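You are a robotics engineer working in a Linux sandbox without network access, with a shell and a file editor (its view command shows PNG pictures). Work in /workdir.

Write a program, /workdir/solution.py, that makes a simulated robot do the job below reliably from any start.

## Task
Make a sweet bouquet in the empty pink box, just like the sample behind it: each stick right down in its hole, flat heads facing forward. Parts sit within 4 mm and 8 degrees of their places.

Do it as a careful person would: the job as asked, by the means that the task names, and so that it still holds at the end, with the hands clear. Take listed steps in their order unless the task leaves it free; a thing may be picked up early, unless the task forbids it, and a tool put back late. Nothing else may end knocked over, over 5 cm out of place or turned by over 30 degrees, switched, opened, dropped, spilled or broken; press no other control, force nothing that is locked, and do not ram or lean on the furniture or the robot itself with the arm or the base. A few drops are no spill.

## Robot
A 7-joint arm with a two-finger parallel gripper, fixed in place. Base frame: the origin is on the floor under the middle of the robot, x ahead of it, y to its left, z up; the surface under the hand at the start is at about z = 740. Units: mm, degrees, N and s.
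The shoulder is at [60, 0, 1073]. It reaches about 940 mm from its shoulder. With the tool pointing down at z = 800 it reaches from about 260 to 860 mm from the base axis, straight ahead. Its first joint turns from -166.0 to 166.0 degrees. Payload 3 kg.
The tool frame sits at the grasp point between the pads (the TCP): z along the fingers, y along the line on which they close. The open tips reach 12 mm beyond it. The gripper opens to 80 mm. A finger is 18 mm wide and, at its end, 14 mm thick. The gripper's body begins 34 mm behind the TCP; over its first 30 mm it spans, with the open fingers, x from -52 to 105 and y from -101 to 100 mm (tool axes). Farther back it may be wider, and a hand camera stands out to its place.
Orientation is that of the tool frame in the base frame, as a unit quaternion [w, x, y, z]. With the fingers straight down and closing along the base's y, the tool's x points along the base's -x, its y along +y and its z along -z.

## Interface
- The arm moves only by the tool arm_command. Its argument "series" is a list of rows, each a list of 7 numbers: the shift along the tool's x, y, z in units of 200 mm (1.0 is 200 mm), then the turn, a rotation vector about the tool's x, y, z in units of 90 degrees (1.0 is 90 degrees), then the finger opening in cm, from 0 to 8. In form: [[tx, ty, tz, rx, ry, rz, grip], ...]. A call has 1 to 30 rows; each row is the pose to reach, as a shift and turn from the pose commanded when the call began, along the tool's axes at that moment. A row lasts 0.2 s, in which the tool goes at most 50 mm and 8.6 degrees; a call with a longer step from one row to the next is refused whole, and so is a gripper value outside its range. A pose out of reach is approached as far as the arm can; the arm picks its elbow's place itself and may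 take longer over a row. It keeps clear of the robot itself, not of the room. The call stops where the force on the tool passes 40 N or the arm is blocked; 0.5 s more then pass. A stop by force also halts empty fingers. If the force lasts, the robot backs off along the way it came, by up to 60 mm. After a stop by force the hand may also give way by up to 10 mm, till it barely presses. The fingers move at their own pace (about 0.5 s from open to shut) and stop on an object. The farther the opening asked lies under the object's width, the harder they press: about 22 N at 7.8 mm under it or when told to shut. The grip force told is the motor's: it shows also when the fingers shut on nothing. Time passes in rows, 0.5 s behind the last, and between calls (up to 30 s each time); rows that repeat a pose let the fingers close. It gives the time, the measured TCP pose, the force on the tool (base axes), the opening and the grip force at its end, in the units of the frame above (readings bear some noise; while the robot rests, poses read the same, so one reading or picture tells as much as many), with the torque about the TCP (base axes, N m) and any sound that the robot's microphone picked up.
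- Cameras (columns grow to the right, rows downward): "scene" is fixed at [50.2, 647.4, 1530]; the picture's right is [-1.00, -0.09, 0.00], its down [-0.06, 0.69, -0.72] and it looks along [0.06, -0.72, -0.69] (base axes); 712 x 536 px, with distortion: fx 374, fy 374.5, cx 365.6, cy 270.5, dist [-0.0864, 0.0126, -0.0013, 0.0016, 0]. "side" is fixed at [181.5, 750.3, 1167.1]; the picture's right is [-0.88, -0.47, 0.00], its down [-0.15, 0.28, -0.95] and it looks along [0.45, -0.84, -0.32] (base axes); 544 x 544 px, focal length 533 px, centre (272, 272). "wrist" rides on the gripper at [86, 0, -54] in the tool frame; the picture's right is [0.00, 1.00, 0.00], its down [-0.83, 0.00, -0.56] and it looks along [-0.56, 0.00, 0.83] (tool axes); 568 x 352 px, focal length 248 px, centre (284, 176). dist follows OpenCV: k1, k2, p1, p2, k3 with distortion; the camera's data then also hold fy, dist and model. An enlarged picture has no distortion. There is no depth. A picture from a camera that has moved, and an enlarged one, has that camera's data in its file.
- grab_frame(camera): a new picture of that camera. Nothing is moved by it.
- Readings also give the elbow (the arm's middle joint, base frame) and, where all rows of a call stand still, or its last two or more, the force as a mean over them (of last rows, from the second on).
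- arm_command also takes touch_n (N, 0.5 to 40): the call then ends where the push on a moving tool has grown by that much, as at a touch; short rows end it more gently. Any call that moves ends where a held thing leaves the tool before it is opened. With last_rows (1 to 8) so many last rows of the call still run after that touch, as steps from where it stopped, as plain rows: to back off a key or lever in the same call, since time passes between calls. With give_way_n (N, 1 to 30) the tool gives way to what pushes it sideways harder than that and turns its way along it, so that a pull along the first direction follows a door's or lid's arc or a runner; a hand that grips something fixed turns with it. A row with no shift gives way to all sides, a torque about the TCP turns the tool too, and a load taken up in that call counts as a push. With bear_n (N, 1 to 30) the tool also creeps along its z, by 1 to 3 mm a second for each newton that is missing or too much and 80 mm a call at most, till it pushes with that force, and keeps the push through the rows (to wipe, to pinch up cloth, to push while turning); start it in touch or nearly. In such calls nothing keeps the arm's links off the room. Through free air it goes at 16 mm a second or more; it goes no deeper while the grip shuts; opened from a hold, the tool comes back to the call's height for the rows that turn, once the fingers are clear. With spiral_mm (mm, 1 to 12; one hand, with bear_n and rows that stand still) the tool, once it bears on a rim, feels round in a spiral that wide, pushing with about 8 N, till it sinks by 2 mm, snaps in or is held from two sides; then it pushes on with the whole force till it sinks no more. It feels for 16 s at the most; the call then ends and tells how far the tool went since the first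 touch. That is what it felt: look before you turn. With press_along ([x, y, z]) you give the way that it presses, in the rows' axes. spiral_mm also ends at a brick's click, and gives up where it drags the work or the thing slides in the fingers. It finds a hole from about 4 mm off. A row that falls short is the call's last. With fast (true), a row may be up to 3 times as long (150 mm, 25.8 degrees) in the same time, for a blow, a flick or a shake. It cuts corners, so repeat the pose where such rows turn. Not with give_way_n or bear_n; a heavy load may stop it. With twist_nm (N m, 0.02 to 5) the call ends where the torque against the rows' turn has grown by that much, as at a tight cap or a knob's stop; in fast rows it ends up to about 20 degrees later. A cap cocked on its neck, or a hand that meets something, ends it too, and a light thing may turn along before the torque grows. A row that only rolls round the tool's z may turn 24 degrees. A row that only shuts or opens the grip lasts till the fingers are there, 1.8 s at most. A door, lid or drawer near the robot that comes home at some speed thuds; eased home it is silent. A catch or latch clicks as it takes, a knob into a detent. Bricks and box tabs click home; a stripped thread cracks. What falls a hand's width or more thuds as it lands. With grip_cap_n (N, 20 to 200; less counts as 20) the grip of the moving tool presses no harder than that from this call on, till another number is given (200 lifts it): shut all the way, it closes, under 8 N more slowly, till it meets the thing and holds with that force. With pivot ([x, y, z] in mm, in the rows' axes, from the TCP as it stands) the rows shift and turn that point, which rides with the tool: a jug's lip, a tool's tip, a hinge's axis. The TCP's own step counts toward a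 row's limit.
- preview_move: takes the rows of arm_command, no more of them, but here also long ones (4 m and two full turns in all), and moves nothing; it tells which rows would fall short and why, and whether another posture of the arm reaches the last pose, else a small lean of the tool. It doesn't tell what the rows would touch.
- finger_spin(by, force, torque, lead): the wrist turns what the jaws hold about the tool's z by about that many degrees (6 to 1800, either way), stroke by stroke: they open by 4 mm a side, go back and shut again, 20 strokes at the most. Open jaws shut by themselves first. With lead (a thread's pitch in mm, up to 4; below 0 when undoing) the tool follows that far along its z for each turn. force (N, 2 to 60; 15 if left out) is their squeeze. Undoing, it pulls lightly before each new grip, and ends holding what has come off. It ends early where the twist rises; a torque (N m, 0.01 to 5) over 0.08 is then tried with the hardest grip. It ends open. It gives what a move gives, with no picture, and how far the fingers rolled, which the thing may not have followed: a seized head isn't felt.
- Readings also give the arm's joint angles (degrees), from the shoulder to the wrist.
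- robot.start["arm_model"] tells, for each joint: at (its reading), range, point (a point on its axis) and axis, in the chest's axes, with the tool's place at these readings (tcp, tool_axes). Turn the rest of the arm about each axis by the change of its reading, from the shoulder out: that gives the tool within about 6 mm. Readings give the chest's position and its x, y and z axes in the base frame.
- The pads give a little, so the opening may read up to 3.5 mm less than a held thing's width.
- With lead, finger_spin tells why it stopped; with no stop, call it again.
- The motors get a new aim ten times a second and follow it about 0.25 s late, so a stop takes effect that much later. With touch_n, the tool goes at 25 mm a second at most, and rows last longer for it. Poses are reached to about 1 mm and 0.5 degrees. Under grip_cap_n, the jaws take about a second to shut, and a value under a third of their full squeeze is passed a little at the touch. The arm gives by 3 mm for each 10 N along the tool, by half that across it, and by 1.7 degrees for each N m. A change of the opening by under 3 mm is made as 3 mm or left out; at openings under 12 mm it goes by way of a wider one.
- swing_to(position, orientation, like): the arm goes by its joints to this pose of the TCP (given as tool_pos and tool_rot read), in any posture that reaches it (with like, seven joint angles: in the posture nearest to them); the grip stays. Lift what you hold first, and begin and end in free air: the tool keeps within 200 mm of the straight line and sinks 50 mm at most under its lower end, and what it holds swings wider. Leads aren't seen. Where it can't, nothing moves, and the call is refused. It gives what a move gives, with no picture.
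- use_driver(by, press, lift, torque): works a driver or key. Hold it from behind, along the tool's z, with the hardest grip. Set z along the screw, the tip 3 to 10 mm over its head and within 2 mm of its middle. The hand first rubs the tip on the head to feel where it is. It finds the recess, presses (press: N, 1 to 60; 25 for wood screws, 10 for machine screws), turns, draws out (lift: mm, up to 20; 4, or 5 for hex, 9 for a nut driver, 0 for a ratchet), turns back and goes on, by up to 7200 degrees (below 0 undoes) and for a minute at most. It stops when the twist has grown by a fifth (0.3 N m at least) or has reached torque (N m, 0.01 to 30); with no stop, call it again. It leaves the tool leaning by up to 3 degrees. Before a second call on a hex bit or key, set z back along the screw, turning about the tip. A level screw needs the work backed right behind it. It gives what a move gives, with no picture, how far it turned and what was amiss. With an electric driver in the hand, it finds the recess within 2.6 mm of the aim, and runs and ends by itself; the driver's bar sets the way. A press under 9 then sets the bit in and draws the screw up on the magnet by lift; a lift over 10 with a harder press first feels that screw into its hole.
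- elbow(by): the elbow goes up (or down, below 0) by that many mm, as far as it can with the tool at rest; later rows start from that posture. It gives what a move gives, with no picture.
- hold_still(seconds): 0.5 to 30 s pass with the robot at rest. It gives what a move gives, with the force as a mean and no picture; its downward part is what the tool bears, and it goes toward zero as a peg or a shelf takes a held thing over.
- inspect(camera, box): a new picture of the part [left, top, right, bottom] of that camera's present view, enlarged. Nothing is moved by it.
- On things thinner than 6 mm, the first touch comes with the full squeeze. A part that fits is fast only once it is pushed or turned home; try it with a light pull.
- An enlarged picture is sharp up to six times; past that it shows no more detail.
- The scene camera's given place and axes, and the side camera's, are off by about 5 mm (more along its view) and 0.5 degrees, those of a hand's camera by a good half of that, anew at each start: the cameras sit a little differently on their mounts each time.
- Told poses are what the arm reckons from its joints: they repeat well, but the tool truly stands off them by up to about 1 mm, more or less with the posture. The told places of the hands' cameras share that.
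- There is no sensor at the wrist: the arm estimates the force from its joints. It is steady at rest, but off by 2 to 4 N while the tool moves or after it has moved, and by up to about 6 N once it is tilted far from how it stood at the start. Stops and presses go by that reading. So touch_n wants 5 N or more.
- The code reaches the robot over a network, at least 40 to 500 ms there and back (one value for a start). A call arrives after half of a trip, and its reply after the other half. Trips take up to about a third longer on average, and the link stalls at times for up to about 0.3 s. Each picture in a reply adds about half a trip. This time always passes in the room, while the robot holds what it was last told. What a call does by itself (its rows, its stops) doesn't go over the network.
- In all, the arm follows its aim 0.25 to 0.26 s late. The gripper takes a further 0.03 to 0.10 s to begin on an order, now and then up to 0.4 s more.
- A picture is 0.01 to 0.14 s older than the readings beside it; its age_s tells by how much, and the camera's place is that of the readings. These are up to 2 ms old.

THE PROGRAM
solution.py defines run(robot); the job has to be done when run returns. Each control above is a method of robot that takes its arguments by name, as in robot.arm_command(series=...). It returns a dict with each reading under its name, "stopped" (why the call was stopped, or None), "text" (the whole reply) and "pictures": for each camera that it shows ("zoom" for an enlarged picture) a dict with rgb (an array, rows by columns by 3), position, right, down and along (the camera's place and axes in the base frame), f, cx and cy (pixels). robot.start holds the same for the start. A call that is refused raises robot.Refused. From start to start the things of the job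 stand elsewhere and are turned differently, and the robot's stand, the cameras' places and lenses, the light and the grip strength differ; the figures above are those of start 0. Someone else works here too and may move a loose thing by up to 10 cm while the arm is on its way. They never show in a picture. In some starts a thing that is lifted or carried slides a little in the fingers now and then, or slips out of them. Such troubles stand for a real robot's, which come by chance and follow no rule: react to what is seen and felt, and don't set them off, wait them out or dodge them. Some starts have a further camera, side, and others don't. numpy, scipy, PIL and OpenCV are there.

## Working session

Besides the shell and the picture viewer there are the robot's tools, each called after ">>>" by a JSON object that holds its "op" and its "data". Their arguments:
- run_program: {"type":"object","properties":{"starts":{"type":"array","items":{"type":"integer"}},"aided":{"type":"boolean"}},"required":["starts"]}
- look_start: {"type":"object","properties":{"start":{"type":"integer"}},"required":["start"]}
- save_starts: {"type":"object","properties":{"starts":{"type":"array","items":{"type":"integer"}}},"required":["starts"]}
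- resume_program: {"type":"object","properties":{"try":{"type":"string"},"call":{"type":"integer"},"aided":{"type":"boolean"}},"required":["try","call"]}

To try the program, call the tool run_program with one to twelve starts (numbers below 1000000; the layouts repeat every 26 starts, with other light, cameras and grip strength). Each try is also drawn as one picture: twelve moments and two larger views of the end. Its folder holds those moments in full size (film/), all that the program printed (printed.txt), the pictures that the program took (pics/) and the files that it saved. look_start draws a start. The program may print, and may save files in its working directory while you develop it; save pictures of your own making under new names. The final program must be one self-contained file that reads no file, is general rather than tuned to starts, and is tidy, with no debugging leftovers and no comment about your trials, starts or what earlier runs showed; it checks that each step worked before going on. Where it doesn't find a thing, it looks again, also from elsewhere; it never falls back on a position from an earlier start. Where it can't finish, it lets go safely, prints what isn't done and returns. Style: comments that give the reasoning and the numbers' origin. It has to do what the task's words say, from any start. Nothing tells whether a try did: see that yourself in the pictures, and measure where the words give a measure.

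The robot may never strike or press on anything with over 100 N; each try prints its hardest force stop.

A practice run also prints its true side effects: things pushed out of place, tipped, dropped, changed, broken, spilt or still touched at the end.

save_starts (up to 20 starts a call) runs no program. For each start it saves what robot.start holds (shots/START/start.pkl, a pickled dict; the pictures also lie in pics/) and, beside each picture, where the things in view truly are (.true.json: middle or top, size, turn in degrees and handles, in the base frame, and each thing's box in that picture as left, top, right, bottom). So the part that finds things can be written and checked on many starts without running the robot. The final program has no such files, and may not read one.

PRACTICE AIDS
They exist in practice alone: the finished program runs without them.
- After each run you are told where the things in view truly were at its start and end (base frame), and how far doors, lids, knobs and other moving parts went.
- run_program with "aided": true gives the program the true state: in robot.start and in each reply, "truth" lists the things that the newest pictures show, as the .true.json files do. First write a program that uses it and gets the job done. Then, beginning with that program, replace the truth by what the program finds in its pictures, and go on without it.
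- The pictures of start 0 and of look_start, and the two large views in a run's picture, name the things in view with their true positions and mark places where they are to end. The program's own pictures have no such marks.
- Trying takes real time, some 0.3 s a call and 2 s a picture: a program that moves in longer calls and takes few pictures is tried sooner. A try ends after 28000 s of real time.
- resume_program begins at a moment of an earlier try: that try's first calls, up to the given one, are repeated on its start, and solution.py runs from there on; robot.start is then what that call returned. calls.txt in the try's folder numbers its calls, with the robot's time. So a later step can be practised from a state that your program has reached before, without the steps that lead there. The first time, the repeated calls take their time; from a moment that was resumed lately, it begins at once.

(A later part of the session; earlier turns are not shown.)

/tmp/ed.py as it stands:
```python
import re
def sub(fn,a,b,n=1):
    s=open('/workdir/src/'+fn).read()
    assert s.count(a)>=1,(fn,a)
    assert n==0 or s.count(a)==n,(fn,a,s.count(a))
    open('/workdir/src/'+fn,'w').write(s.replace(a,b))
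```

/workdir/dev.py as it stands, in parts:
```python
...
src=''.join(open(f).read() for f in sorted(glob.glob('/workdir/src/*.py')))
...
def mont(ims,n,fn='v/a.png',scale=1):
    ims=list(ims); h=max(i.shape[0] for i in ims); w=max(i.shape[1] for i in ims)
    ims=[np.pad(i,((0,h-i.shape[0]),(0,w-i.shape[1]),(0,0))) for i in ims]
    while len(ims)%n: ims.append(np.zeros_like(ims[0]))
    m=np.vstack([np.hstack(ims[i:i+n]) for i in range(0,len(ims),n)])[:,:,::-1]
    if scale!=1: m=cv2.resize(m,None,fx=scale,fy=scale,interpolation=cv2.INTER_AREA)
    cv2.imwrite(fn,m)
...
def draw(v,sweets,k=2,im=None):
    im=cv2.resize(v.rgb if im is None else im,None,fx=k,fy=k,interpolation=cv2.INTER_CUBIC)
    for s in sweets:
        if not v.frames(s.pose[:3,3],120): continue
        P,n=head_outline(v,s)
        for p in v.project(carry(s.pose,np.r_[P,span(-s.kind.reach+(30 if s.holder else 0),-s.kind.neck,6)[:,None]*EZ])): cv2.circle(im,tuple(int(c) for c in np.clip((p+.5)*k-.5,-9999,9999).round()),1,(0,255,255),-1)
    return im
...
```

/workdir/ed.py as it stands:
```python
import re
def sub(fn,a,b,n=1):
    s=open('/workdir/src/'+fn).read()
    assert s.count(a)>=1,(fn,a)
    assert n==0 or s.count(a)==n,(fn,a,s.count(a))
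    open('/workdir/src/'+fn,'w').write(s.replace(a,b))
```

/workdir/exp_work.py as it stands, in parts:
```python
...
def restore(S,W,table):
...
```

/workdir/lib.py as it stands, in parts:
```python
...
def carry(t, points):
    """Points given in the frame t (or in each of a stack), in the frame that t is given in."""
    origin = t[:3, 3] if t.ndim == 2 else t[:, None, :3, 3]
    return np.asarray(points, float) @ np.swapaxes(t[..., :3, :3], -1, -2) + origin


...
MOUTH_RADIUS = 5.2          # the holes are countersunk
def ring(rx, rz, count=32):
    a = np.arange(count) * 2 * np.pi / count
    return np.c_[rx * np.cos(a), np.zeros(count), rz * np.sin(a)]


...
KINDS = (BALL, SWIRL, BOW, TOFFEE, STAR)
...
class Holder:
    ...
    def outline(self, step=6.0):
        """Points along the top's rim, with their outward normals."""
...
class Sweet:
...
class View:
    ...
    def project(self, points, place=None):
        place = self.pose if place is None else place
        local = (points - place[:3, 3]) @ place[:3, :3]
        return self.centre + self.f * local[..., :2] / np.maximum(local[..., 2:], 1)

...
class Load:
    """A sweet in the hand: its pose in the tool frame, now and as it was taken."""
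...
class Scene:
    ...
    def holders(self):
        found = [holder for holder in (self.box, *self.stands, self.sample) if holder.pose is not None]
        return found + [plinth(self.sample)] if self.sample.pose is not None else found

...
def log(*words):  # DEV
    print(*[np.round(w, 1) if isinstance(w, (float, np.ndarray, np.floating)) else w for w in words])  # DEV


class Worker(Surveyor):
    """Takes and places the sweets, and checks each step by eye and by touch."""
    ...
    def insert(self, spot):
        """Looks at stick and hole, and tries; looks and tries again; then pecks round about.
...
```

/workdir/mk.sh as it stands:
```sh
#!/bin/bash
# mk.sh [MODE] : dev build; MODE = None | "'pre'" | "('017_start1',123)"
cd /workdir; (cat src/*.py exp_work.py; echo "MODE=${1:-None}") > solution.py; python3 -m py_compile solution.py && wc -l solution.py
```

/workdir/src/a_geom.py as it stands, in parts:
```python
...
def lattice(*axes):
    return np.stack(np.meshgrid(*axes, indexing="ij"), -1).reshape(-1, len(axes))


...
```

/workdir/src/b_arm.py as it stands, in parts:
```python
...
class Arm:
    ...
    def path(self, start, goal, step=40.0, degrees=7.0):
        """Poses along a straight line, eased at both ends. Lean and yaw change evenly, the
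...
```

```bash
cd /workdir; cut -c1-170 runs/017_start1/log.txt | head -70; echo ======; cut -c1-150 runs/017_start10/log.txt
```

```text
#0 call 0 pic 0 plan 14s red ball stand6->box 5 ball tilt 0 lean 1,14 cost 0.0
   holder True [-0.3 -0.4] 0.1
   sight 80.0 [ 0.3 -0.3 -0.1] [ 0.3 -0.2  0.1]
   shut True 25.8 27.1 [ 0.2 -0.6  0.6] [-0.  -0.1 -0.1]
   load 1 0 156.2 head [0.7 0.2 0.5] turn [-1.   0.9 -0. ] tip [1.7 1.2 0.5] w 25.8
   holder True [ 0.3 -0.3] 0.1
   down -1.3 False [-0.9  1.5  5.8]
   sight 72.5 [-0.6  0.  -0.2] [0.5 0.2 0. ]
#1 call 16 pic 3 plan 9s blue swirl DRAG [-150.    0.] lean 10 cost 36.0
   sight 55.0 [ 0.  -2.4 -0. ] [-0.  -1.1 -0. ]
      stop 3.9 [ 0.9 -0.3  1. ]
   press [ 0.4  1.  -0.1]
   dragged [-148.2    0.4    0. ] None [2.5 0.7 6.1]
   lies [-0.1  1.4 -0. ] 0.8 80.0
#2 call 28 pic 6 plan 8s yellow ball stand8->box 2 ball tilt 15 lean 17,10 cost 0.5
   holder True [-0.1  0.3] 0.0
   sight 85.0 [-0.5 -0.6 -0.5] [-0.4 -0.6  0.1]
   shut True 25.8 27.1 [0.  0.2 1.5] [-1.   0.  -2.5]
   load 1 0 178.0 head [0.4 0.  0.3] turn [-0.1  1.3 -0.2] tip [ 1.8  0.1 -0. ] w 25.8
   holder True [-0.6  0. ] 0.0
      stop 1.6 [-0.1 -1.   3.2]
   down -1.2 False [-0.4 -1.2  5.2]
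   sight 65.0 [-0.1  0.9 -0. ] [ 0.   0.8 -0. ]
#3 call 44 pic 9 plan 7s green ball stand8->box 3 ball tilt 15 lean 18,15 cost 0.5
   holder True [-0.5 -0.5] 0.6
   sight 95.0 [-0.3 -0.6  0.3] [-0.2 -0.5  0.1]
   shut True 25.8 27.1 [0.1 1.9 1.8] [ 0.8  0.2 -0.5]
   load 1 0 201.8 head [0.9 0.  0.5] turn [ 0.1  1.4 -0.1] tip [ 2.4 -0.2  0.1] w 25.8
   holder True [-0.1  0.3] 0.0
      stop 26.2 [ 0.6 -0.2  1.6]
      stop 1.8 [0.  0.7 4. ]
   down -0.7 False [-0.5  2.3  6.8]
   sight 50.0 [-0.1  1.9  0.1] [ 1.1  1.3 -0. ]
#4 call 60 pic 12 plan 13s yellow ball loose->table None ball tilt 90 lean 6,0 cost 20.2
   sight 77.5 [ 0.  -1.6  0. ] [ 0.   0.7 -0. ]
   shut False 35.7 27.1 [0.9 0.  1.4] [ 2.1 -1.5  2.4]
SURPRISE the fingers did not get a yellow ball between them
Traceback (most recent call last):
  File "solution.py", line 2474, in run
    try: final_run(robot)
         ~~~~~~~~~^^^^^^^
  File "solution.py", line 2394, in run
    worker.work()
    ~~~~~~~~~~~^^
  File "solution.py", line 2357, in work
    self.survey(place)
    ~~~~~~~~~~~^^^^^^^
  File "solution.py", line 2469, in first
    t=time.time(); n=len(PICS); survey(self,*a); log('SURVEY',*a,'pics',n,len(PICS),round(time.time()-t),'s lacking',self.scene.lacking(self.arm.load),[f'{s} {np.round(s.
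                                ~~~~~~^^^^^^^^^
  File "solution.py", line 1571, in survey
    scene.table.set_pillars(scene.holders(), scene.sweets)
    ~~~~~~~~~~~~~~~~~~~~~~~^^^^^^^^^^^^^^^^^^^^^^^^^^^^^^^
  File "solution.py", line 653, in set_pillars
    free = cv2.morphologyEx(np.uint8(self.hits > 0.2 * self.seen + 0.3), cv2.MORPH_OPEN, disc(2))
                                     ^^^^^^^^^
AttributeError: 'Table' object has no attribute 'hits'

======
#0 call 0 pic 0 plan 4s green ball stand0->box 3 ball tilt 15 lean 17,15 cost 0.5
   holder True [ 0.3 -0.1] 0.1
   sight 100.0 [-0.3 -0.5 -0.5] [0.3 0.4 0.1]
   shut True 25.8 27.1 [ 0.  -0.2  1.8] [ 0.  -0.1  0.3]
   load 1 0 164.3 head [0.2 0.2 0.3] turn [-1.   0.   0.5] tip [0.2 1.4 0.2] w 25.8
   holder True [ 0.3 -0.2] 0.1
   down -1.1 False [ 0.1 -0.2  4.3]
   sight 100.0 [1.5 0.2 0.6] [-0.8 -1.1 -0. ]
#1 call 15 pic 3 plan 2s red ball stand1->box 1 ball tilt 0 lean 3,14 cost 0.0
   holder True [-0.3 -0.3] 0.1
   sight 95.0 [-0.  -0.3  0.2] [0.  0.3 0.1]
   shut True 25.8 27.1 [0.5 1.1 0.8] [ 0.5 -0.5  0.3]
   load 1 0 185.6 head [ 0.3 -0.   0.2] turn [ 0.5  1.1 -0. ] tip [ 1.5 -0.6  0.1] w 25.8
   holder True [-0.6 -0. ] 0.0
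   down -1.5 False [-0.9  1.2  3.8]
   sight 100.0 [ 1.1  1.  -0.5] [ 1.3  0.7 -0. ]
#2 call 30 pic 6 plan 2s red ball stand2->box 5 ball tilt 15 lean 16,28 cost 0.5
   holder True [-0.8 -0.3] 0.1
   sight 85.0 [ 0.3 -0.1  0.1] [-0.3  0.2 -0.1]
   shut True 25.8 27.1 [0.6 0.2 1.4] [-0.  -0.1  0.8]
   load 1 0 180.7 head [0.7 0.1 0.3] turn [-0.3  1.3  0.1] tip [ 2.1  0.5 -0.1] w 25.8
   holder True [-0.1  0.2] 0.0
      stop 1.6 [ 1.9 -0.7  1.7]
   down -0.9 False [ 1.5 -0.8  4.6]
   sight 100.0 [-0.9 -1.2 -1.3] [ 0.6  1.4 -0. ]
#3 call 45 pic 9 plan 2s yellow ball stand0->box 4 ball tilt 15 lean 17,8 cost 0.5
   holder True [0.  0.3] 0.1
   sight 92.5 [ 0.1 -0.7 -0.2] [-0.   0.7  0.2]
   shut True 26.0 27.1 [0.2 0.  1.2] [ 0.8 -0.6  1.1]
   load 1 0 122.6 head [1.  0.  0.5] turn [-0.4  1.5  0.1] tip [2.6 0.5 0. ] w 26.0
   holder True [ 0.4 -0.4] 0.0
   down -1.2 False [-0.8  0.4  4.7]
   sight 75.0 [-0.7 -0.7  0.3] [-0.8 -0.1  0. ]
#4 call 60 pic 12 plan 4s yellow ball loose->table None ball tilt 90 lean 6,0 cost 20.3
   sight 70.0 [ 0.7 -0.9  0. ] [ 0.3  0.2 -0. ]
   shut True 25.2 27.1 [-0.2  0.9  2.1] [-0.2  0.4 -0.8]
   load 1 0 176.2 head [0.6 0.  0.4] turn [-0.1  0.3  0.5] tip [0.6 0.6 0.1] w 25.2
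      stop 9.4 [-0.7  1.5  1.3]
   down 6.7 True [-0.7  0.5 -0.4]
   lies [ 0.3  1.6 -1. ] 1.8 87.5
#5 call 78 pic 16 plan 4s yellow ball loose->stand 1 ball tilt 45 lean 44,45 cost 15.6
   sight 80.0 [-0.9 -0.4  0. ] [-0.4 -0.6  0. ]
   shut True 25.2 27.1 [-1.   1.4  2.4] [ 0.7  0.2 -0.2]
   load 1 0 186.7 head [0.1 0.1 0.1] turn [-0.2  0.4  0.2] tip [ 0.4  0.4 -0.2] w 25.2
   holder True [-1.9  0.2] 0.0
   down -1.5 False [ 1.1 -0.1  5.5]
   sight 92.5 [-0.   0.6 -0.1] [0.2 0.4 0.1]
#6 call 91 pic 19 plan 2s yellow ball stand1->box 2 ball tilt 0 lean 0,7 cost 0.0
   holder True [ 1.7 -0.4] 0.0
   sight 100.0 [-0.7  0.3 -0.1] [-0.4  0.6  0. ]
   shut True 25.2 27.1 [0.3 0.7 2.3] [-0.2  0.1 -0.3]
   load 1 0 168.2 head [ 0.7 -0.1  0.4] turn [0.9 1.3 0. ] tip [ 2.2 -1.1  0.4] w 25.2
   holder True [-0.   0.2] 0.0
   down -0.6 False [-0.1  1.4  3. ]
   sight 77.5 [0.7 0.7 0.1] [ 0.1 -0.9 -0. ]
   check 3 100.0 [-2.4  2.5  0.5] 0
   check 1 100.0 [-2.3 -0.9 -0.7] 0
   check 5 100.0 [ 2.3 -0.1 -1.2] 0
   check 4 100.0 [2.6 1.  0.3] 0
   check 2 100.0 [-2.6  0.3  0.2] 0
#7 call 111 pic 25 plan 1s blue swirl loose->box 6 face tilt 0 lean 1,12 cost 0.0
   sight 67.5 [-0.6 -0.1 -0.1] [ 0.3 -0.  -1.1]
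   shut True 12.0 12.0 [0.3 0.9 1.8] [-0.3 -0.2 -0.3]
   load 1 0 181.5 head [0.5 0.1 0.3] turn [-0.6  1.   0.2] tip [2.2 1.1 0.2] w 12.0
   holder True [-0.2 -0. ] 0.0
      stop 2.1 [0.7 1.5 2. ]
   down -0.5 False [-1.2  1.2  7.2]
   sight 82.5 [ 0.7  1.2 -0.2] [ 0.3 -0.8 -0.1]
#8 call 127 pic 28 plan 1s pink swirl stand5->box 8 edge tilt 15 lean 14,16 cost 2.0
   holder True [-1.3  0.1] 0.2
   sight 92.5 [1.5 0.4 0.2] [-0.9 -0.2  0. ]
   shut True 38.5 40.0 [0.4 0.9 1.4] [ 0.5 -0.3  0.2]
   load 1 0 169.6 head [0.7 0.1 0.6] turn [-0.3 -0.   0.1] tip [0.6 0.6 0.6] w 38.5
   holder True [0.2 0. ] 0.0
      stop 2.3 [1.  0.3 0.2]
   down -0.3 True [ 0.6 -0.1  0.9]
   sight 87.5 [-1.9 -3.2 -0. ] [-0.6  2.2  0.1]
#9 call 142 pic 31 plan 0s pink swirl box8->box 8 face tilt 0 lean 6,4 cost 0.0
   holder True [-0.1  0.1] 0.0
   sight 100.0 [-0.  -0.4 -0.1] [-0.2  0.2 -1. ]
   shut True 12.0 12.0 [0.  1.2 0.9] [-0.5 -0.5 -0.1]
   down 0.3 False [-2.5  0.5  8.8]
#10 call 152 pic 32 plan 4s blue swirl stand5->stand 0 edge tilt 15 lean 14,15 cost 8.2
   holder True [-1.  -1.1] 0.2
   sight 92.5 [1.5 0.5 0.2] [-0.9 -0.2 -0.1]
   shut True 38.5 40.0 [-0.8  0.3 -0.1] [ 0.4 -0.2 -1. ]
   load 1 0 141.7 head [0.2 0.1 0.2] turn [-1.6 -0.7  0.8] tip [-0.9  3.2  0.5] w 38.5
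   holder True [1.4 0.1] 0.3
      stop 32.6 [1.4 0.  2.4]
   down 30.1 True [-1.3  1.6  4. ]
   load 1 0 141.7 head [0.2 0.2 0.2] turn [-1.7 -0.7  0.9] tip [-1.   3.4  0.5] w 38.5
   holder True [-0.3  0.6] 0.0
      stop 32.6 [-0.6  0.   2.4]
   down 30.1 True [ 0.2 -0.2  1.2]
      stop 32.6 [0.2 0.7 0.9]
   down 30.1 True [0.3 0.1 1.9]
      stop 32.4 [0.4 0.3 1.1]
   down 30.0 True [ 0.8  0.1 -0.6]
      stop 32.4 [0.5 1.5 2.9]
   down 29.9 True [-0.8 -0.1  1.2]
      stop 30.5 [0.3 0.  0.8]
      stop 2.5 [0.6 0.3 2.8]
   down -0.1 False [0.1 0.3 5.3]
   sight 80.0 [-2.4  1.1 -0.6] [ 1.  -1.2  0.1]
#11 call 190 pic 36 plan 1s blue swirl stand0->box 9 face tilt 0 lean 2,12 cost 0.0
   holder True [-0.2  0.7] 0.4
   sight 97.5 [-1.6 -0.7 -0.1] [ 1.  -0.1 -0.1]
   shut True 12.0 12.0 [0.9 1.9 1.4] [-0.3  0.7  0.2]
   load 1 0 200.3 head [0.4 0.1 0.2] turn [-0.3  0.9  0.7] tip [1.9 0.6 0.1] w 12.0
   holder True [-0.1 -0.2] 0.0
   down -1.6 False [0.6 0.6 1.2]
   sight 100.0 [-1.8 -1.1 -0.8] [0.2 1.4 0.4]
#12 call 205 pic 39 plan 4s pink swirl stand3->stand 0 edge tilt 15 lean 16,15 cost 8.0
   holder True [0.6 1.4] 0.7
   sight 100.0 [ 1.1 -0.2  0.2] [-0.7  0.1  0.2]
   shut True 38.8 40.0 [ 1.  -0.3  1.1] [-0.9  0.2  2.3]
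   load 1 0 160.7 head [ 0.9 -0.2  0.4] turn [ 1.8  1.4 -1.2] tip [ 3.3 -3.7 -0.4] w 38.5
   holder True [ 0.2 -0. ] 0.1
      stop 33.1 [0.  2.1 1.8]
   down 30.6 True [0.1 1.1 1.4]
   load 1 0 152.7 head [ 1.  -0.2  0.4] turn [ 1.7  1.3 -1.2] tip [ 3.1 -3.7 -0.3] w 38.5
   holder True [ 0.2 -0.2] 0.1
      stop 3.3 [-0.4  1.4  1.3]
   down 0.9 True [0.  2.  2.1]
   sight 85.0 [-0.4  1.7  0.1] [-0.3 -1.  -0.2]
#13 call 227 pic 43 plan 1s pink swirl stand0->box 7 face tilt 0 lean 1,4 cost 0.0
   holder True [ 0.1 -0.4] 0.1
   sight 96.0 [ 1.4  0.6 -0. ] [-1.   0.1  0.2]
   shut True 12.0 12.0 [-0.4  0.2  1. ] [-0.3 -0.8 -0.4]
   load 1 0 189.3 head [0.3 0.  0.2] turn [-0.2  0.5  0.3] tip [1.2 0.4 0.2] w 12.0
   holder True [-0.2  0.3] 0.0
      stop 27.6 [-0.6  1.1 -0.1]
   down 24.8 True [-0.3  1.7 -0.1]
   load 1 0 194.0 head [0.4 0.  0.3] turn [-0.1  0.4  0.4] tip [1.1 0.3 0.3] w 12.0
   holder True [-0.1  0. ] 0.0
      stop 2.4 [-0.5 -0.4  3. ]
   down -0.2 True [ 0.4 -0.1  2.3]
   sight 82.5 [1.1 1.3 0.1] [ 0.2 -1.   0. ]
   check 3 99.2 [-2.4  2.7  0.4] 0
   check 1 100.0 [-2.3 -0.9 -0.8] 0
   check 5 100.0 [ 2.4  0.1 -1.4] 0
   check 4 100.0 [2.8 1.2 0.3] 0
   check 2 96.7 [-2.6  0.5  0.3] 0
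   check 6 70.3 [-3.3 -0.4  0.2] -0.9
   check 8 94.2 [ 4.   0.4 -0. ] -0.5
   check 9 79.2 [ 3.7 -0.3 -0.3] 0.6
   check 7 95.0 [-3.9 -0.3  0.1] 0.7
#14 call 254 pic 50 plan 1s gold star stand6->box 10 face tilt 0 lean 1,17 cost 0.0
   holder True [ 0.6 -0.2] 0.1
   sight 86.0 [-0.4 -0.3 -0. ] [0.3 0.1 0.2]
   shut True 12.0 12.0 [0.9 0.4 1.5] [-0.1  0.5  0.3]
   load 1 0 190.9 head [-0.1  0.1  0.1] turn [-0.3 -0.4  0.4] tip [-1.   0.9  0.1] w 12.0
   holder True [ 0.  -0.3] 0.0
   down -1.4 False [-0.1  0.3  2.2]
   sight 86.0 [-0.1 -0.1 -0. ] [-0.  -0.   0.1]
#15 call 269 pic 53 plan 1s orange toffee stand8->box 11 face tilt 0 lean 1,9 cost 0.0
   holder True [-0.5  0.3] 0.2
   sight 67.5 [-0.7 -0.2 -0. ] [ 0.4  0.1 -0.4]
   shut True 13.5 14.0 [0.9 0.5 1.8] [-1.1  0.3  0.2]
   load 1 0 157.2 head [-0.1  0.   0. ] turn [-0.2 -0.1  0. ] tip [-0.4  0.6  0. ] w 14.0
   holder True [-0.3  0.4] 0.0
   down -0.9 False [0.3 0.8 1.9]
   sight 72.4 [-0.1  1.2 -0.1] [-0.4  0.3 -0.2]
#16 call 283 pic 56 plan 2s orange toffee stand6->box 12 face tilt 0 lean 1,0 cost 0.0
   holder True [ 0.8 -0.3] 0.5
   sight 70.0 [-0.1  0.6  0.1] [ 0.1 -0.3  0.4]
   shut True 14.0 14.0 [ 0.9 -0.2  1. ] [ 0.3 -0.2  0.2]
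   load 1 0 163.0 head [0. 0. 0.] turn [0.5 0.1 0.6] tip [ 0.2 -1.1  0. ] w 14.0
   holder True [ 0.1 -0.1] 0.0
   down -1.0 False [0.5 1.2 3.5]
   sight 73.3 [-0.9 -0.2 -0.1] [0.2 0.3 0.3]
#17 call 298 pic 59 plan 1s gold star stand7->box 14 face tilt 0 lean 1,17 cost 0.0
   holder True [ 0.4 -0.2] 0.1
   sight 90.2 [ 0.4 -0.4 -0. ] [-0.1  0.2  0.4]
   shut True 12.0 12.0 [0.4 1.  1.5] [ 0.3  0.1 -0.1]
   load 1 0 172.7 head [-0.1  0.1  0. ] turn [-0.3 -0.2  0.4] tip [-0.7  0.9  0. ] w 12.0
   holder True [ 0.1 -0.3] 0.0
   down -0.8 False [-1.6 -0.1  6.9]
   sight 79.1 [-0.5  0.2 -0.1] [0.2 0.1 0.1]
#18 call 313 pic 62 plan 2s orange toffee stand8->box 13 face tilt 0 lean 1,9 cost 0.0
   holder True [1.9 0.5] 0.6
   sight 72.5 [-1.5  0.2 -0. ] [ 0.7 -0.1  0.5]
   shut True 14.0 14.0 [0.3 0.7 0.1] [ 0.3  0.3 -0. ]
   load 1 0 132.5 head [ 0.1 -0.   0.1] turn [0.  0.  0.4] tip [ 0.2 -0.1  0.1] w 14.0
   holder True [-0.1  0.3] 0.0
   down -1.5 False [0.3 0.5 3.1]
   sight 58.3 [-1.2  0.2 -0.2] [-0.4 -0.3 -0.2]
   check 3 99.2 [-2.4  2.6  0.6] 0
   check 1 100.0 [-2.3 -0.9 -0.9] 0
   check 5 98.3 [ 2.4 -0.1 -1.5] 0
   check 4 99.2 [2.8 1.2 0.3] 0
   check 2 93.3 [-2.6  0.4  0.3] 0
   check 6 71.2 [-3.  -0.6 -0. ] -0.4
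   check 8 95.0 [ 4.3  0.3 -0. ] -0.8
   check 9 78.0 [ 3.7 -0.3 -0.5] 0.6
   check 7 95.0 [-4.1 -0.4  0.2] 0.5
   check 10 69.6 [-0.2 -1.4 -0.1] -0.1
   check 11 67.9 [-3.4 -1.1 -0.1] -3.7
   check 12 72.5 [ 5.6 -1.9 -0.3] -1.1
   check 14 90.6 [ 1.1 -1.4 -0.1] 1.6
   check 13 68.3 [ 4.3 -1.6 -0.2] -0.3
#19 call 335 pic 68 plan 0s pink bow stand4->box 0 edge tilt 15 lean 15,15 cost 2.4
   holder True [-0.7 -0.8] 0.6
   sight 66.7 [0.1 0.1 0.1] [-0.1 -0.1 -0.1]
   shut True 44.5 45.0 [-0.6  1.6  2.3] [0.4 0.1 0.1]
   load 1 0 172.1 head [ 0.   0.1 -0. ] turn [-0.6 -0.1  0.4] tip [-0.   0.6  0. ] w 45.0
   holder True [ 0.1 -0.2] 0.0
      stop 14.9 [ 1.4 -0.6 -0.6]
      stop 2.8 [0.1 0.  1.5]
   down 0.3 True [0.7 0.2 0.9]
   sight 69.4 [-0.4  0.3 -0.3] [-0.5 -0.1  0. ]
   check 3 98.3 [-2.5  2.7  0.5] 0
   check 1 100.0 [-2.5 -0.9 -1.1] 0
   check 5 100.0 [ 2.5 -0.1 -1.6] 0
   check 4 100.0 [2.7 1.3 0.1] 0
   check 2 94.2 [-2.6  0.3  0.2] 0
   check 6 74.2 [-3.5 -0.6 -0.1] -0.0
   check 8 96.7 [ 4.3  0.4 -0.1] -0.8
   check 9 72.1 [ 4.3 -0.4 -0.7] 0.1
   check 7 96.7 [-4.2 -0.5  0.2] 0.7
   check 10 80.9 [-2.7 -1.  -0.1] -1.2
   check 11 73.8 [-3.5 -1.8 -0.2] -1.4
   check 12 75.0 [ 5.7 -1.7 -0.5] -0.7
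   check 14 80.0 [ 2.1 -1.1 -0.1] 1.9
   check 13 72.4 [ 4.9 -1.5 -0.3] 0.2
   check 0 67.5 [ 0.2 -1.5 -0.3] 1.3
#20 call 358 pic 74 plan 0s
Traceback (most recent call last):
  File "solution.py", line 2474, in run
    try: final_run(robot)
         ~~~~~~~~~^^^^^^^
  File "solution.py", line 2398, in run
    for _ in range(3 if scene.table and scene.table.found else 0):
                                        ^^^^^^^^^^^^^^^^^
AttributeError: 'Table' object has no attribute 'found'
```

View /workdir/runs/017_start10/film.png

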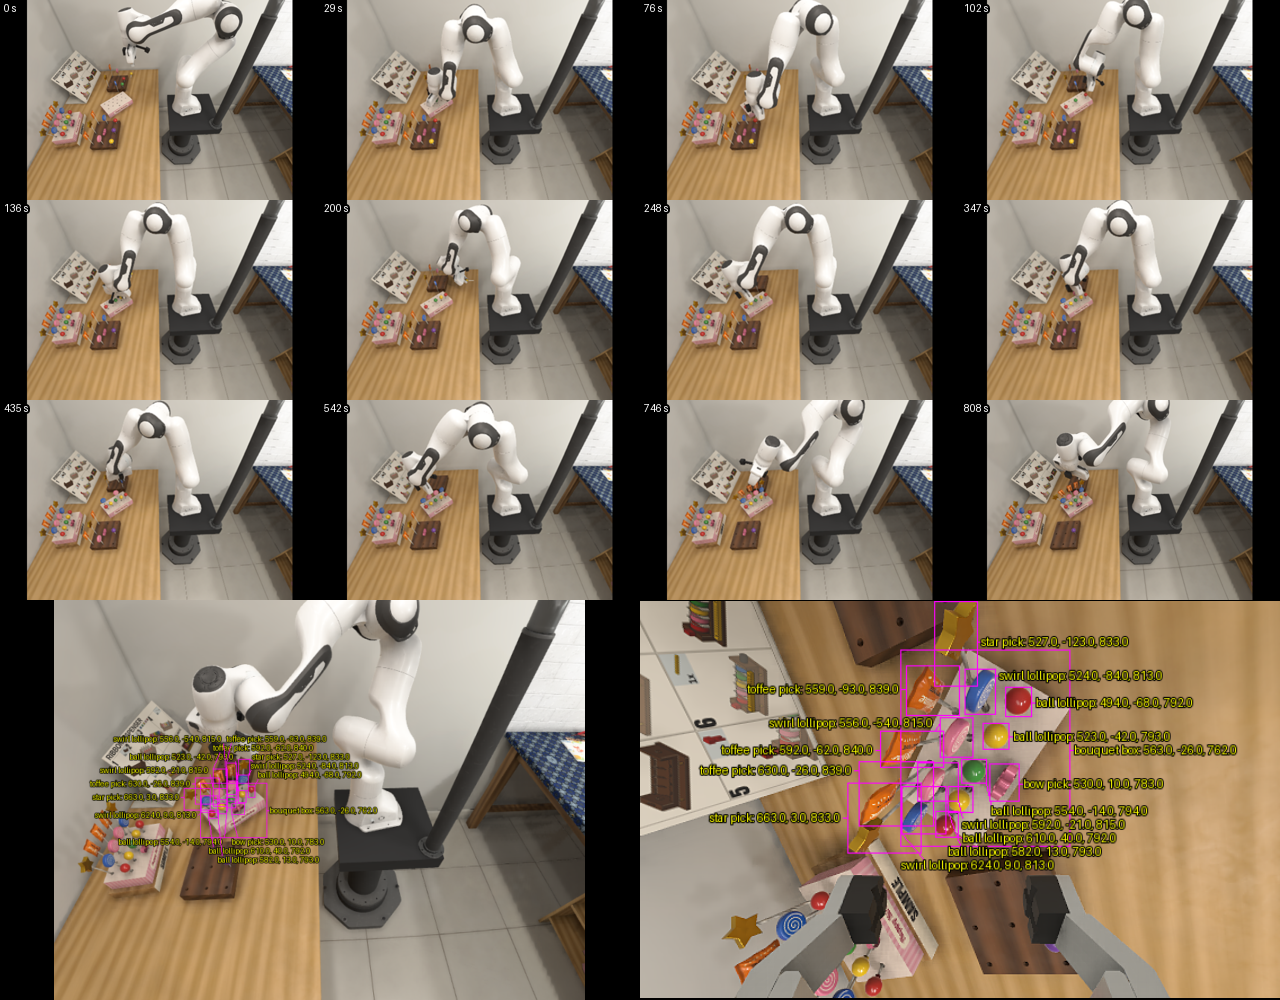

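```bash
cd /workdir; cat > /tmp/t.py <<'E'
import sys; sys.path.insert(0,'/workdir')
from dev import *
P=pickle.load(open('runs/017_start10/pics.pkl','rb'))
mont([P[i][0]['rgb'] for i in (71,72,73,70)],2,'v/a.png',1.3)
E
python3 /tmp/t.py; ls runs/017_start10 runs/017_start10/film; cat shots/10/pics/000_wrist.true.json | head -50
```

```text
runs/017_start10:
calls.txt
film
film.png
log.txt
pics
pics.pkl
printed.txt
solution.py
states.pkl

runs/017_start10/film:
00_0s.png
01_29s.png
02_76s.png
03_102s.png
04_136s.png
05_200s.png
06_248s.png
07_347s.png
08_435s.png
09_542s.png
10_746s.png
11_808s.png
{"time_s": 0.0, "things": [{"name": "bouquet box", "centre": [563.0, -26.0, 762.0], "size": [210.0, 132.0, 45.0], "yaw": -137.0, "tilt": 0, "foot_top_z": [740.0, 785.0], "box": [253, 111, 380, 230]}, {"name": "ball lollipop", "centre": [518.0, 308.0, 785.0], "size": [27.0, 27.0, 78.0], "yaw": -88.0, "tilt": 1, "foot_top_z": [746.0, 824.0], "box": [506, 158, 536, 179]}, {"name": "ball lollipop", "centre": [524.0, 160.0, 785.0], "size": [27.0, 27.0, 78.0], "yaw": -88.0, "tilt": 1, "foot_top_z": [746.0, 824.0], "box": [422, 161, 443, 182]}, {"name": "swirl lollipop", "centre": [578.0, 310.0, 806.0], "size": [40.0, 12.0, 120.0], "yaw": -88.0, "tilt": 1, "foot_top_z": [746.0, 866.0], "box": [492, 186, 540, 222]}, {"name": "bow pick", "centre": [582.0, 237.0, 774.0], "size": [45.0, 16.0, 56.0], "yaw": -88.0, "tilt": 0, "foot_top_z": [746.0, 802.0], "box": [444, 187, 475, 200]}, {"name": "swirl lollipop", "centre": [586.0, 163.0, 806.0], "size": [40.0, 12.0, 120.0], "yaw": -88.0, "tilt": 1, "foot_top_z": [746.0, 866.0], "box": [413, 188, 448, 226]}, {"name": "toffee pick", "centre": [640.0, 311.0, 831.0], "size": [33.0, 14.0, 170.0], "yaw": -88.0, "tilt": 2, "foot_top_z": [746.0, 916.0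], "box": [479, 210, 547, 271]}, {"name": "star pick", "centre": [643.0, 238.0, 828.0], "size": [46.0, 12.0, 164.0], "yaw": -88.0, "tilt": 2, "foot_top_z": [745.0, 911.0], "box": [447, 216, 496, 271]}, {"name": "toffee pick", "centre": [645.0, 165.0, 831.0], "size": [33.0, 14.0, 170.0], "yaw": -88.0, "tilt": 2, "foot_top_z": [746.0, 916.0], "box": [406, 212, 455, 272]}, {"name": "ball lollipop", "centre": [542.0, -208.0, 785.0], "size": [27.0, 27.0, 78.0], "yaw": -90.0, "tilt": 1, "foot_top_z": [746.0, 824.0], "box": [206, 170, 223, 190]}, {"name": "ball lollipop", "centre": [543.0, -282.0, 785.0], "size": [27.0, 27.0, 78.0], "yaw": -90.0, "tilt": 1, "foot_top_z": [746.0, 824.0], "box": [162, 170, 181, 190]}, {"name": "ball lollipop", "centre": [504.0, -407.0, 753.0], "size": [27.0, 27.0, 78.0], "yaw": 5.0, "tilt": 90, "foot_top_z": [736.0, 770.0], "box": [85, 140, 130, 155]}, {"name": "swirl lollipop", "centre": [588.0, -185.0, 800.0], "size": [40.0, 12.0, 120.0], "yaw": -63.0, "tilt": 1, "foot_top_z": [740.0, 860.0], "box": [217, 180, 239, 225]}, {"name": "swirl lollipop", "centre": [606.0, -356.0, 806.0], "size": [40.0, 12.0, 120.0], "yaw": -90.0, "tilt": 1, "foot_top_z": [746.0, 866.0], "box": [117, 196, 151, 235]}, {"name": "star pick", "centre": [666.0, -209.0, 828.0], "size": [46.0, 12.0, 164.0], "yaw": -90.0, "tilt": 2, "foot_top_z": [745.0, 911.0], "box": [200, 224, 228, 279]}, {"name": "toffee pick", "centre": [665.0, -356.0, 831.0], "size": [33.0, 14.0, 170.0], "yaw": -90.0, "tilt": 2, "foot_top_z": [746.0, 916.0], "box": [111, 220, 159, 280]}]}
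```

View /workdir/v/a.png

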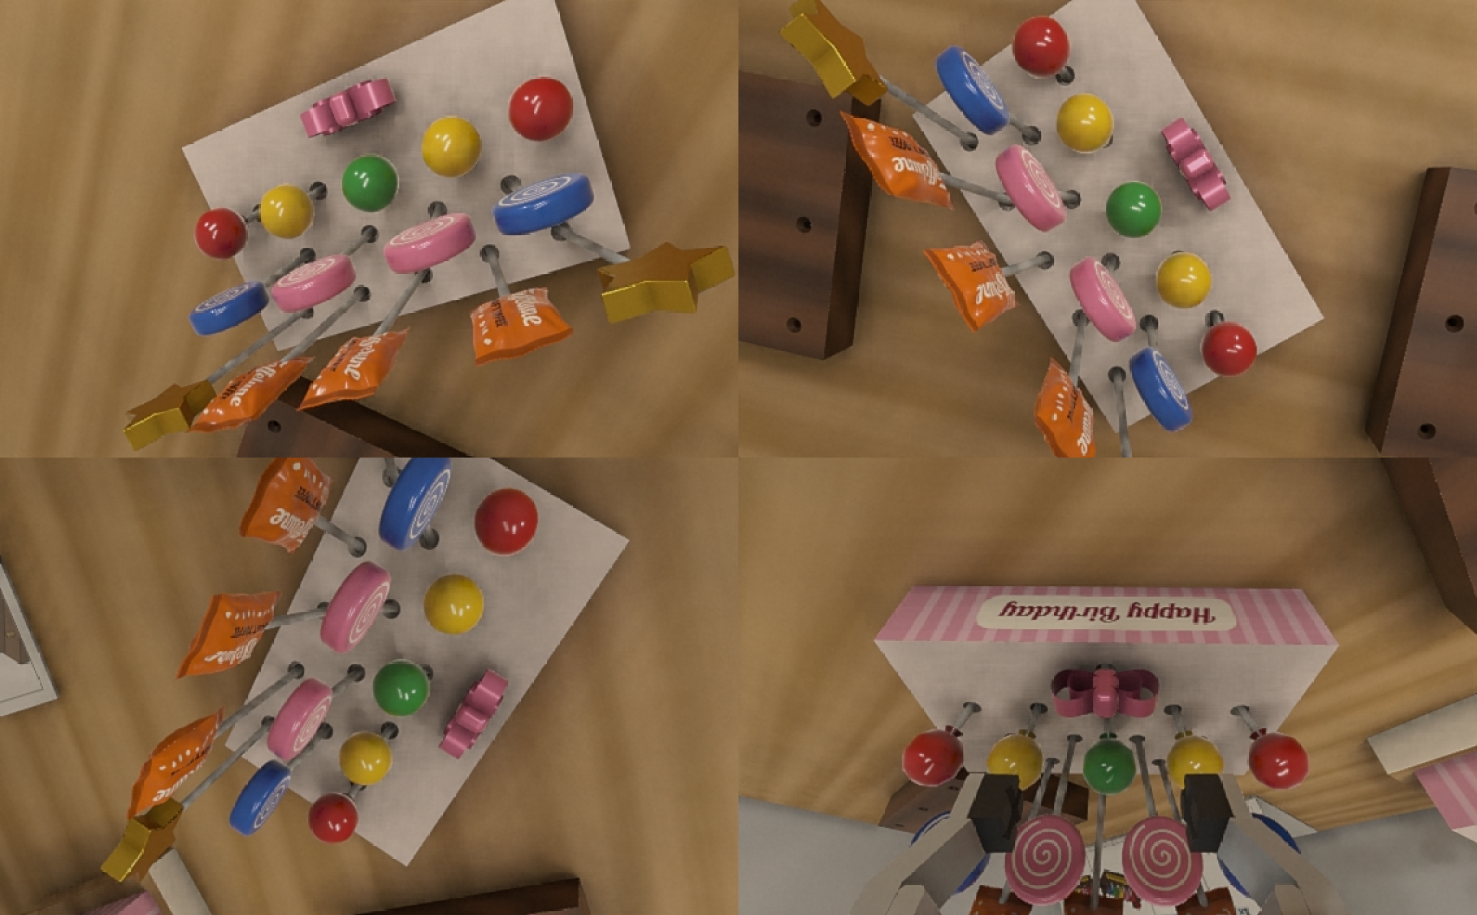

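```bash
cd /workdir
cat > rv.py <<'E'
from dev import *
import lib
exec(open('/workdir/exp_work.py').read().split('class Proxy')[0])
class R: pass
class Run:
    def __init__(self,d,pics=True):
        self.D=pickle.load(open(f'/workdir/runs/{d}/states.pkl','rb')); self.states=self.D['states']
        self.P=pickle.load(open(f'/workdir/runs/{d}/pics.pkl','rb')) if pics else None
    def at(self,k):
        r=R(); r.start=self.D['start']; S=Worker(r); restore(S,self.states[k],self.D['table']); return S
    def view(self,i,S):
        p,o,l=self.P[i]; L=None
        if l: L=Load(Sweet({k.name:k for k in KINDS}[l[0]],l[1],None),l[2],l[4]); L.taken=l[3]
        v=View(p,S.camera,o,L); v.load=L; return v
def dots(im,v,pts,k,col=(0,255,0),r=1):
    for p in v.project(pts): cv2.circle(im,tuple(int(c) for c in np.clip((p+.5)*k-.5,-9999,9999).round()),r,col,-1)
def overlay(v,S,k=2,sweets=True):
    im=draw(v,S.scene.sweets if sweets else [],k)
    for h in S.scene.holders():
        if h.name!='plinth':
            dots(im,v,carry(h.pose,h.outline()[0]),k)
            dots(im,v,carry(h.pose,(h.holes[:,None,:3,3]+MOUTH_RADIUS*ring(1,1,12)[:,[0,2,1]]).reshape(-1,3)),k)
    return im
E
cat > /tmp/t.py <<'E'
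import sys; sys.path.insert(0,'/workdir')
from rv import *
r=Run('017_start10'); S=r.at(11)
ims=[overlay(r.view(i,S),S,1.5,False) for i in (32,33,35,40)]
mont(ims,2)
E
python3 /tmp/t.py; tail -8 runs/017_start1/calls.txt | cut -c1-250; python3 - <<'E'
import pickle
D=pickle.load(open('/workdir/runs/017_start1/states.pkl','rb')); print(D['states'][-1]['reading']['text'])
E
```

```text
67 188.2 s arm_command
68 195.1 s arm_command
69 197.0 s arm_command
70 197.2 s grab_frame
71 201.6 s arm_command
72 201.8 s grab_frame
73 204.0 s arm_command
74 204.2 s grab_frame
time: 204.0
tool_pos: [451.9, -312.6, 1083.9]
tool_rot: [-0.238, -0.277, 0.931, -0.027]
contact_force: [0.7, -2.0, -0.4]
ft_torque: [0.34, 0.13, -0.11]
gripper_width: 43.7
grasp_force: 0.1
joint angles: [20.6, 1.7, -51.4, 114.7, -20.8, 81.9, -57.8]
elbow: [139.9, -39.0, 1387.0]
joints allow a turn about the tool's z of: [170.0, -150.0]
chest position: [-0.1, -0.0, 1073.2]
chest axes: [[1.0, 0.0, 0.0], [0.0, 1.0, 0.0001], [0.0, -0.0001, 1.0]]
```

View /workdir/v/a.png

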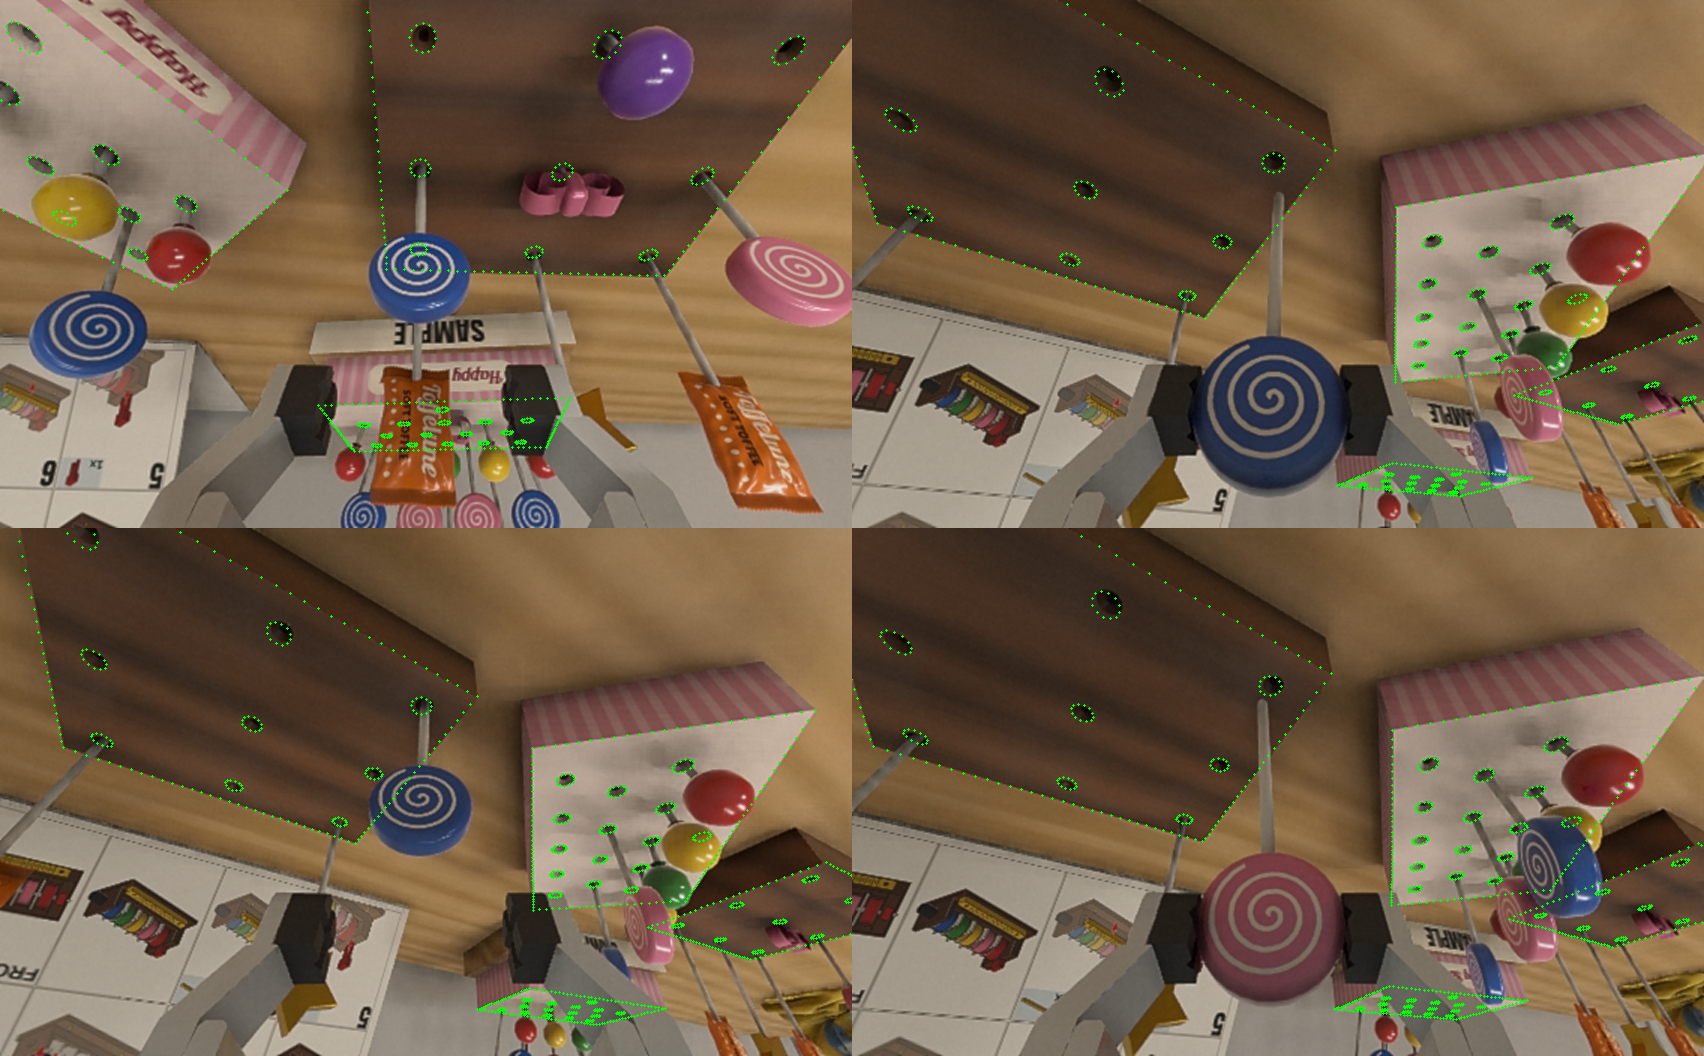

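```bash
cd /workdir; cat > /tmp/t.py <<'E'
import sys; sys.path.insert(0,'/workdir')
from rv import *
r=Run('017_start10'); S=r.at(11); ims=[]
for i,p in enumerate(r.P):
    if p[2] and len(ims)<18:
        v=r.view(i,S); L=v.load; place=v.tool@L.taken; tip=carry(place,L.sweet.kind.tip); c=v.project(tip); k=8
        x,y=(c-15).round().astype(int)
        im=cv2.resize(v.rgb,None,fx=k,fy=k,interpolation=cv2.INTER_CUBIC)
        dots(im,v,carry(place,L.sweet.kind.tip+lattice([-2.25,2.25],[0],[0,3,6,9])[:,[1,0,2]]),k,(0,255,0),2)
        dots(im,v,carry(place,L.sweet.kind.tip+lattice([-2.25,2.25],[0],[0,3,6,9])),k,(255,0,0),2)
        im=im[max(y,0)*k:(y+34)*k,x*k:(x+30)*k].copy(); cv2.putText(im,f'{i} {L.sweet.kind.name}',(3,15),0,.5,(255,255,0),1); ims.append(im)
mont(ims,6)
E
python3 /tmp/t.py
```

```text
(no output)
```

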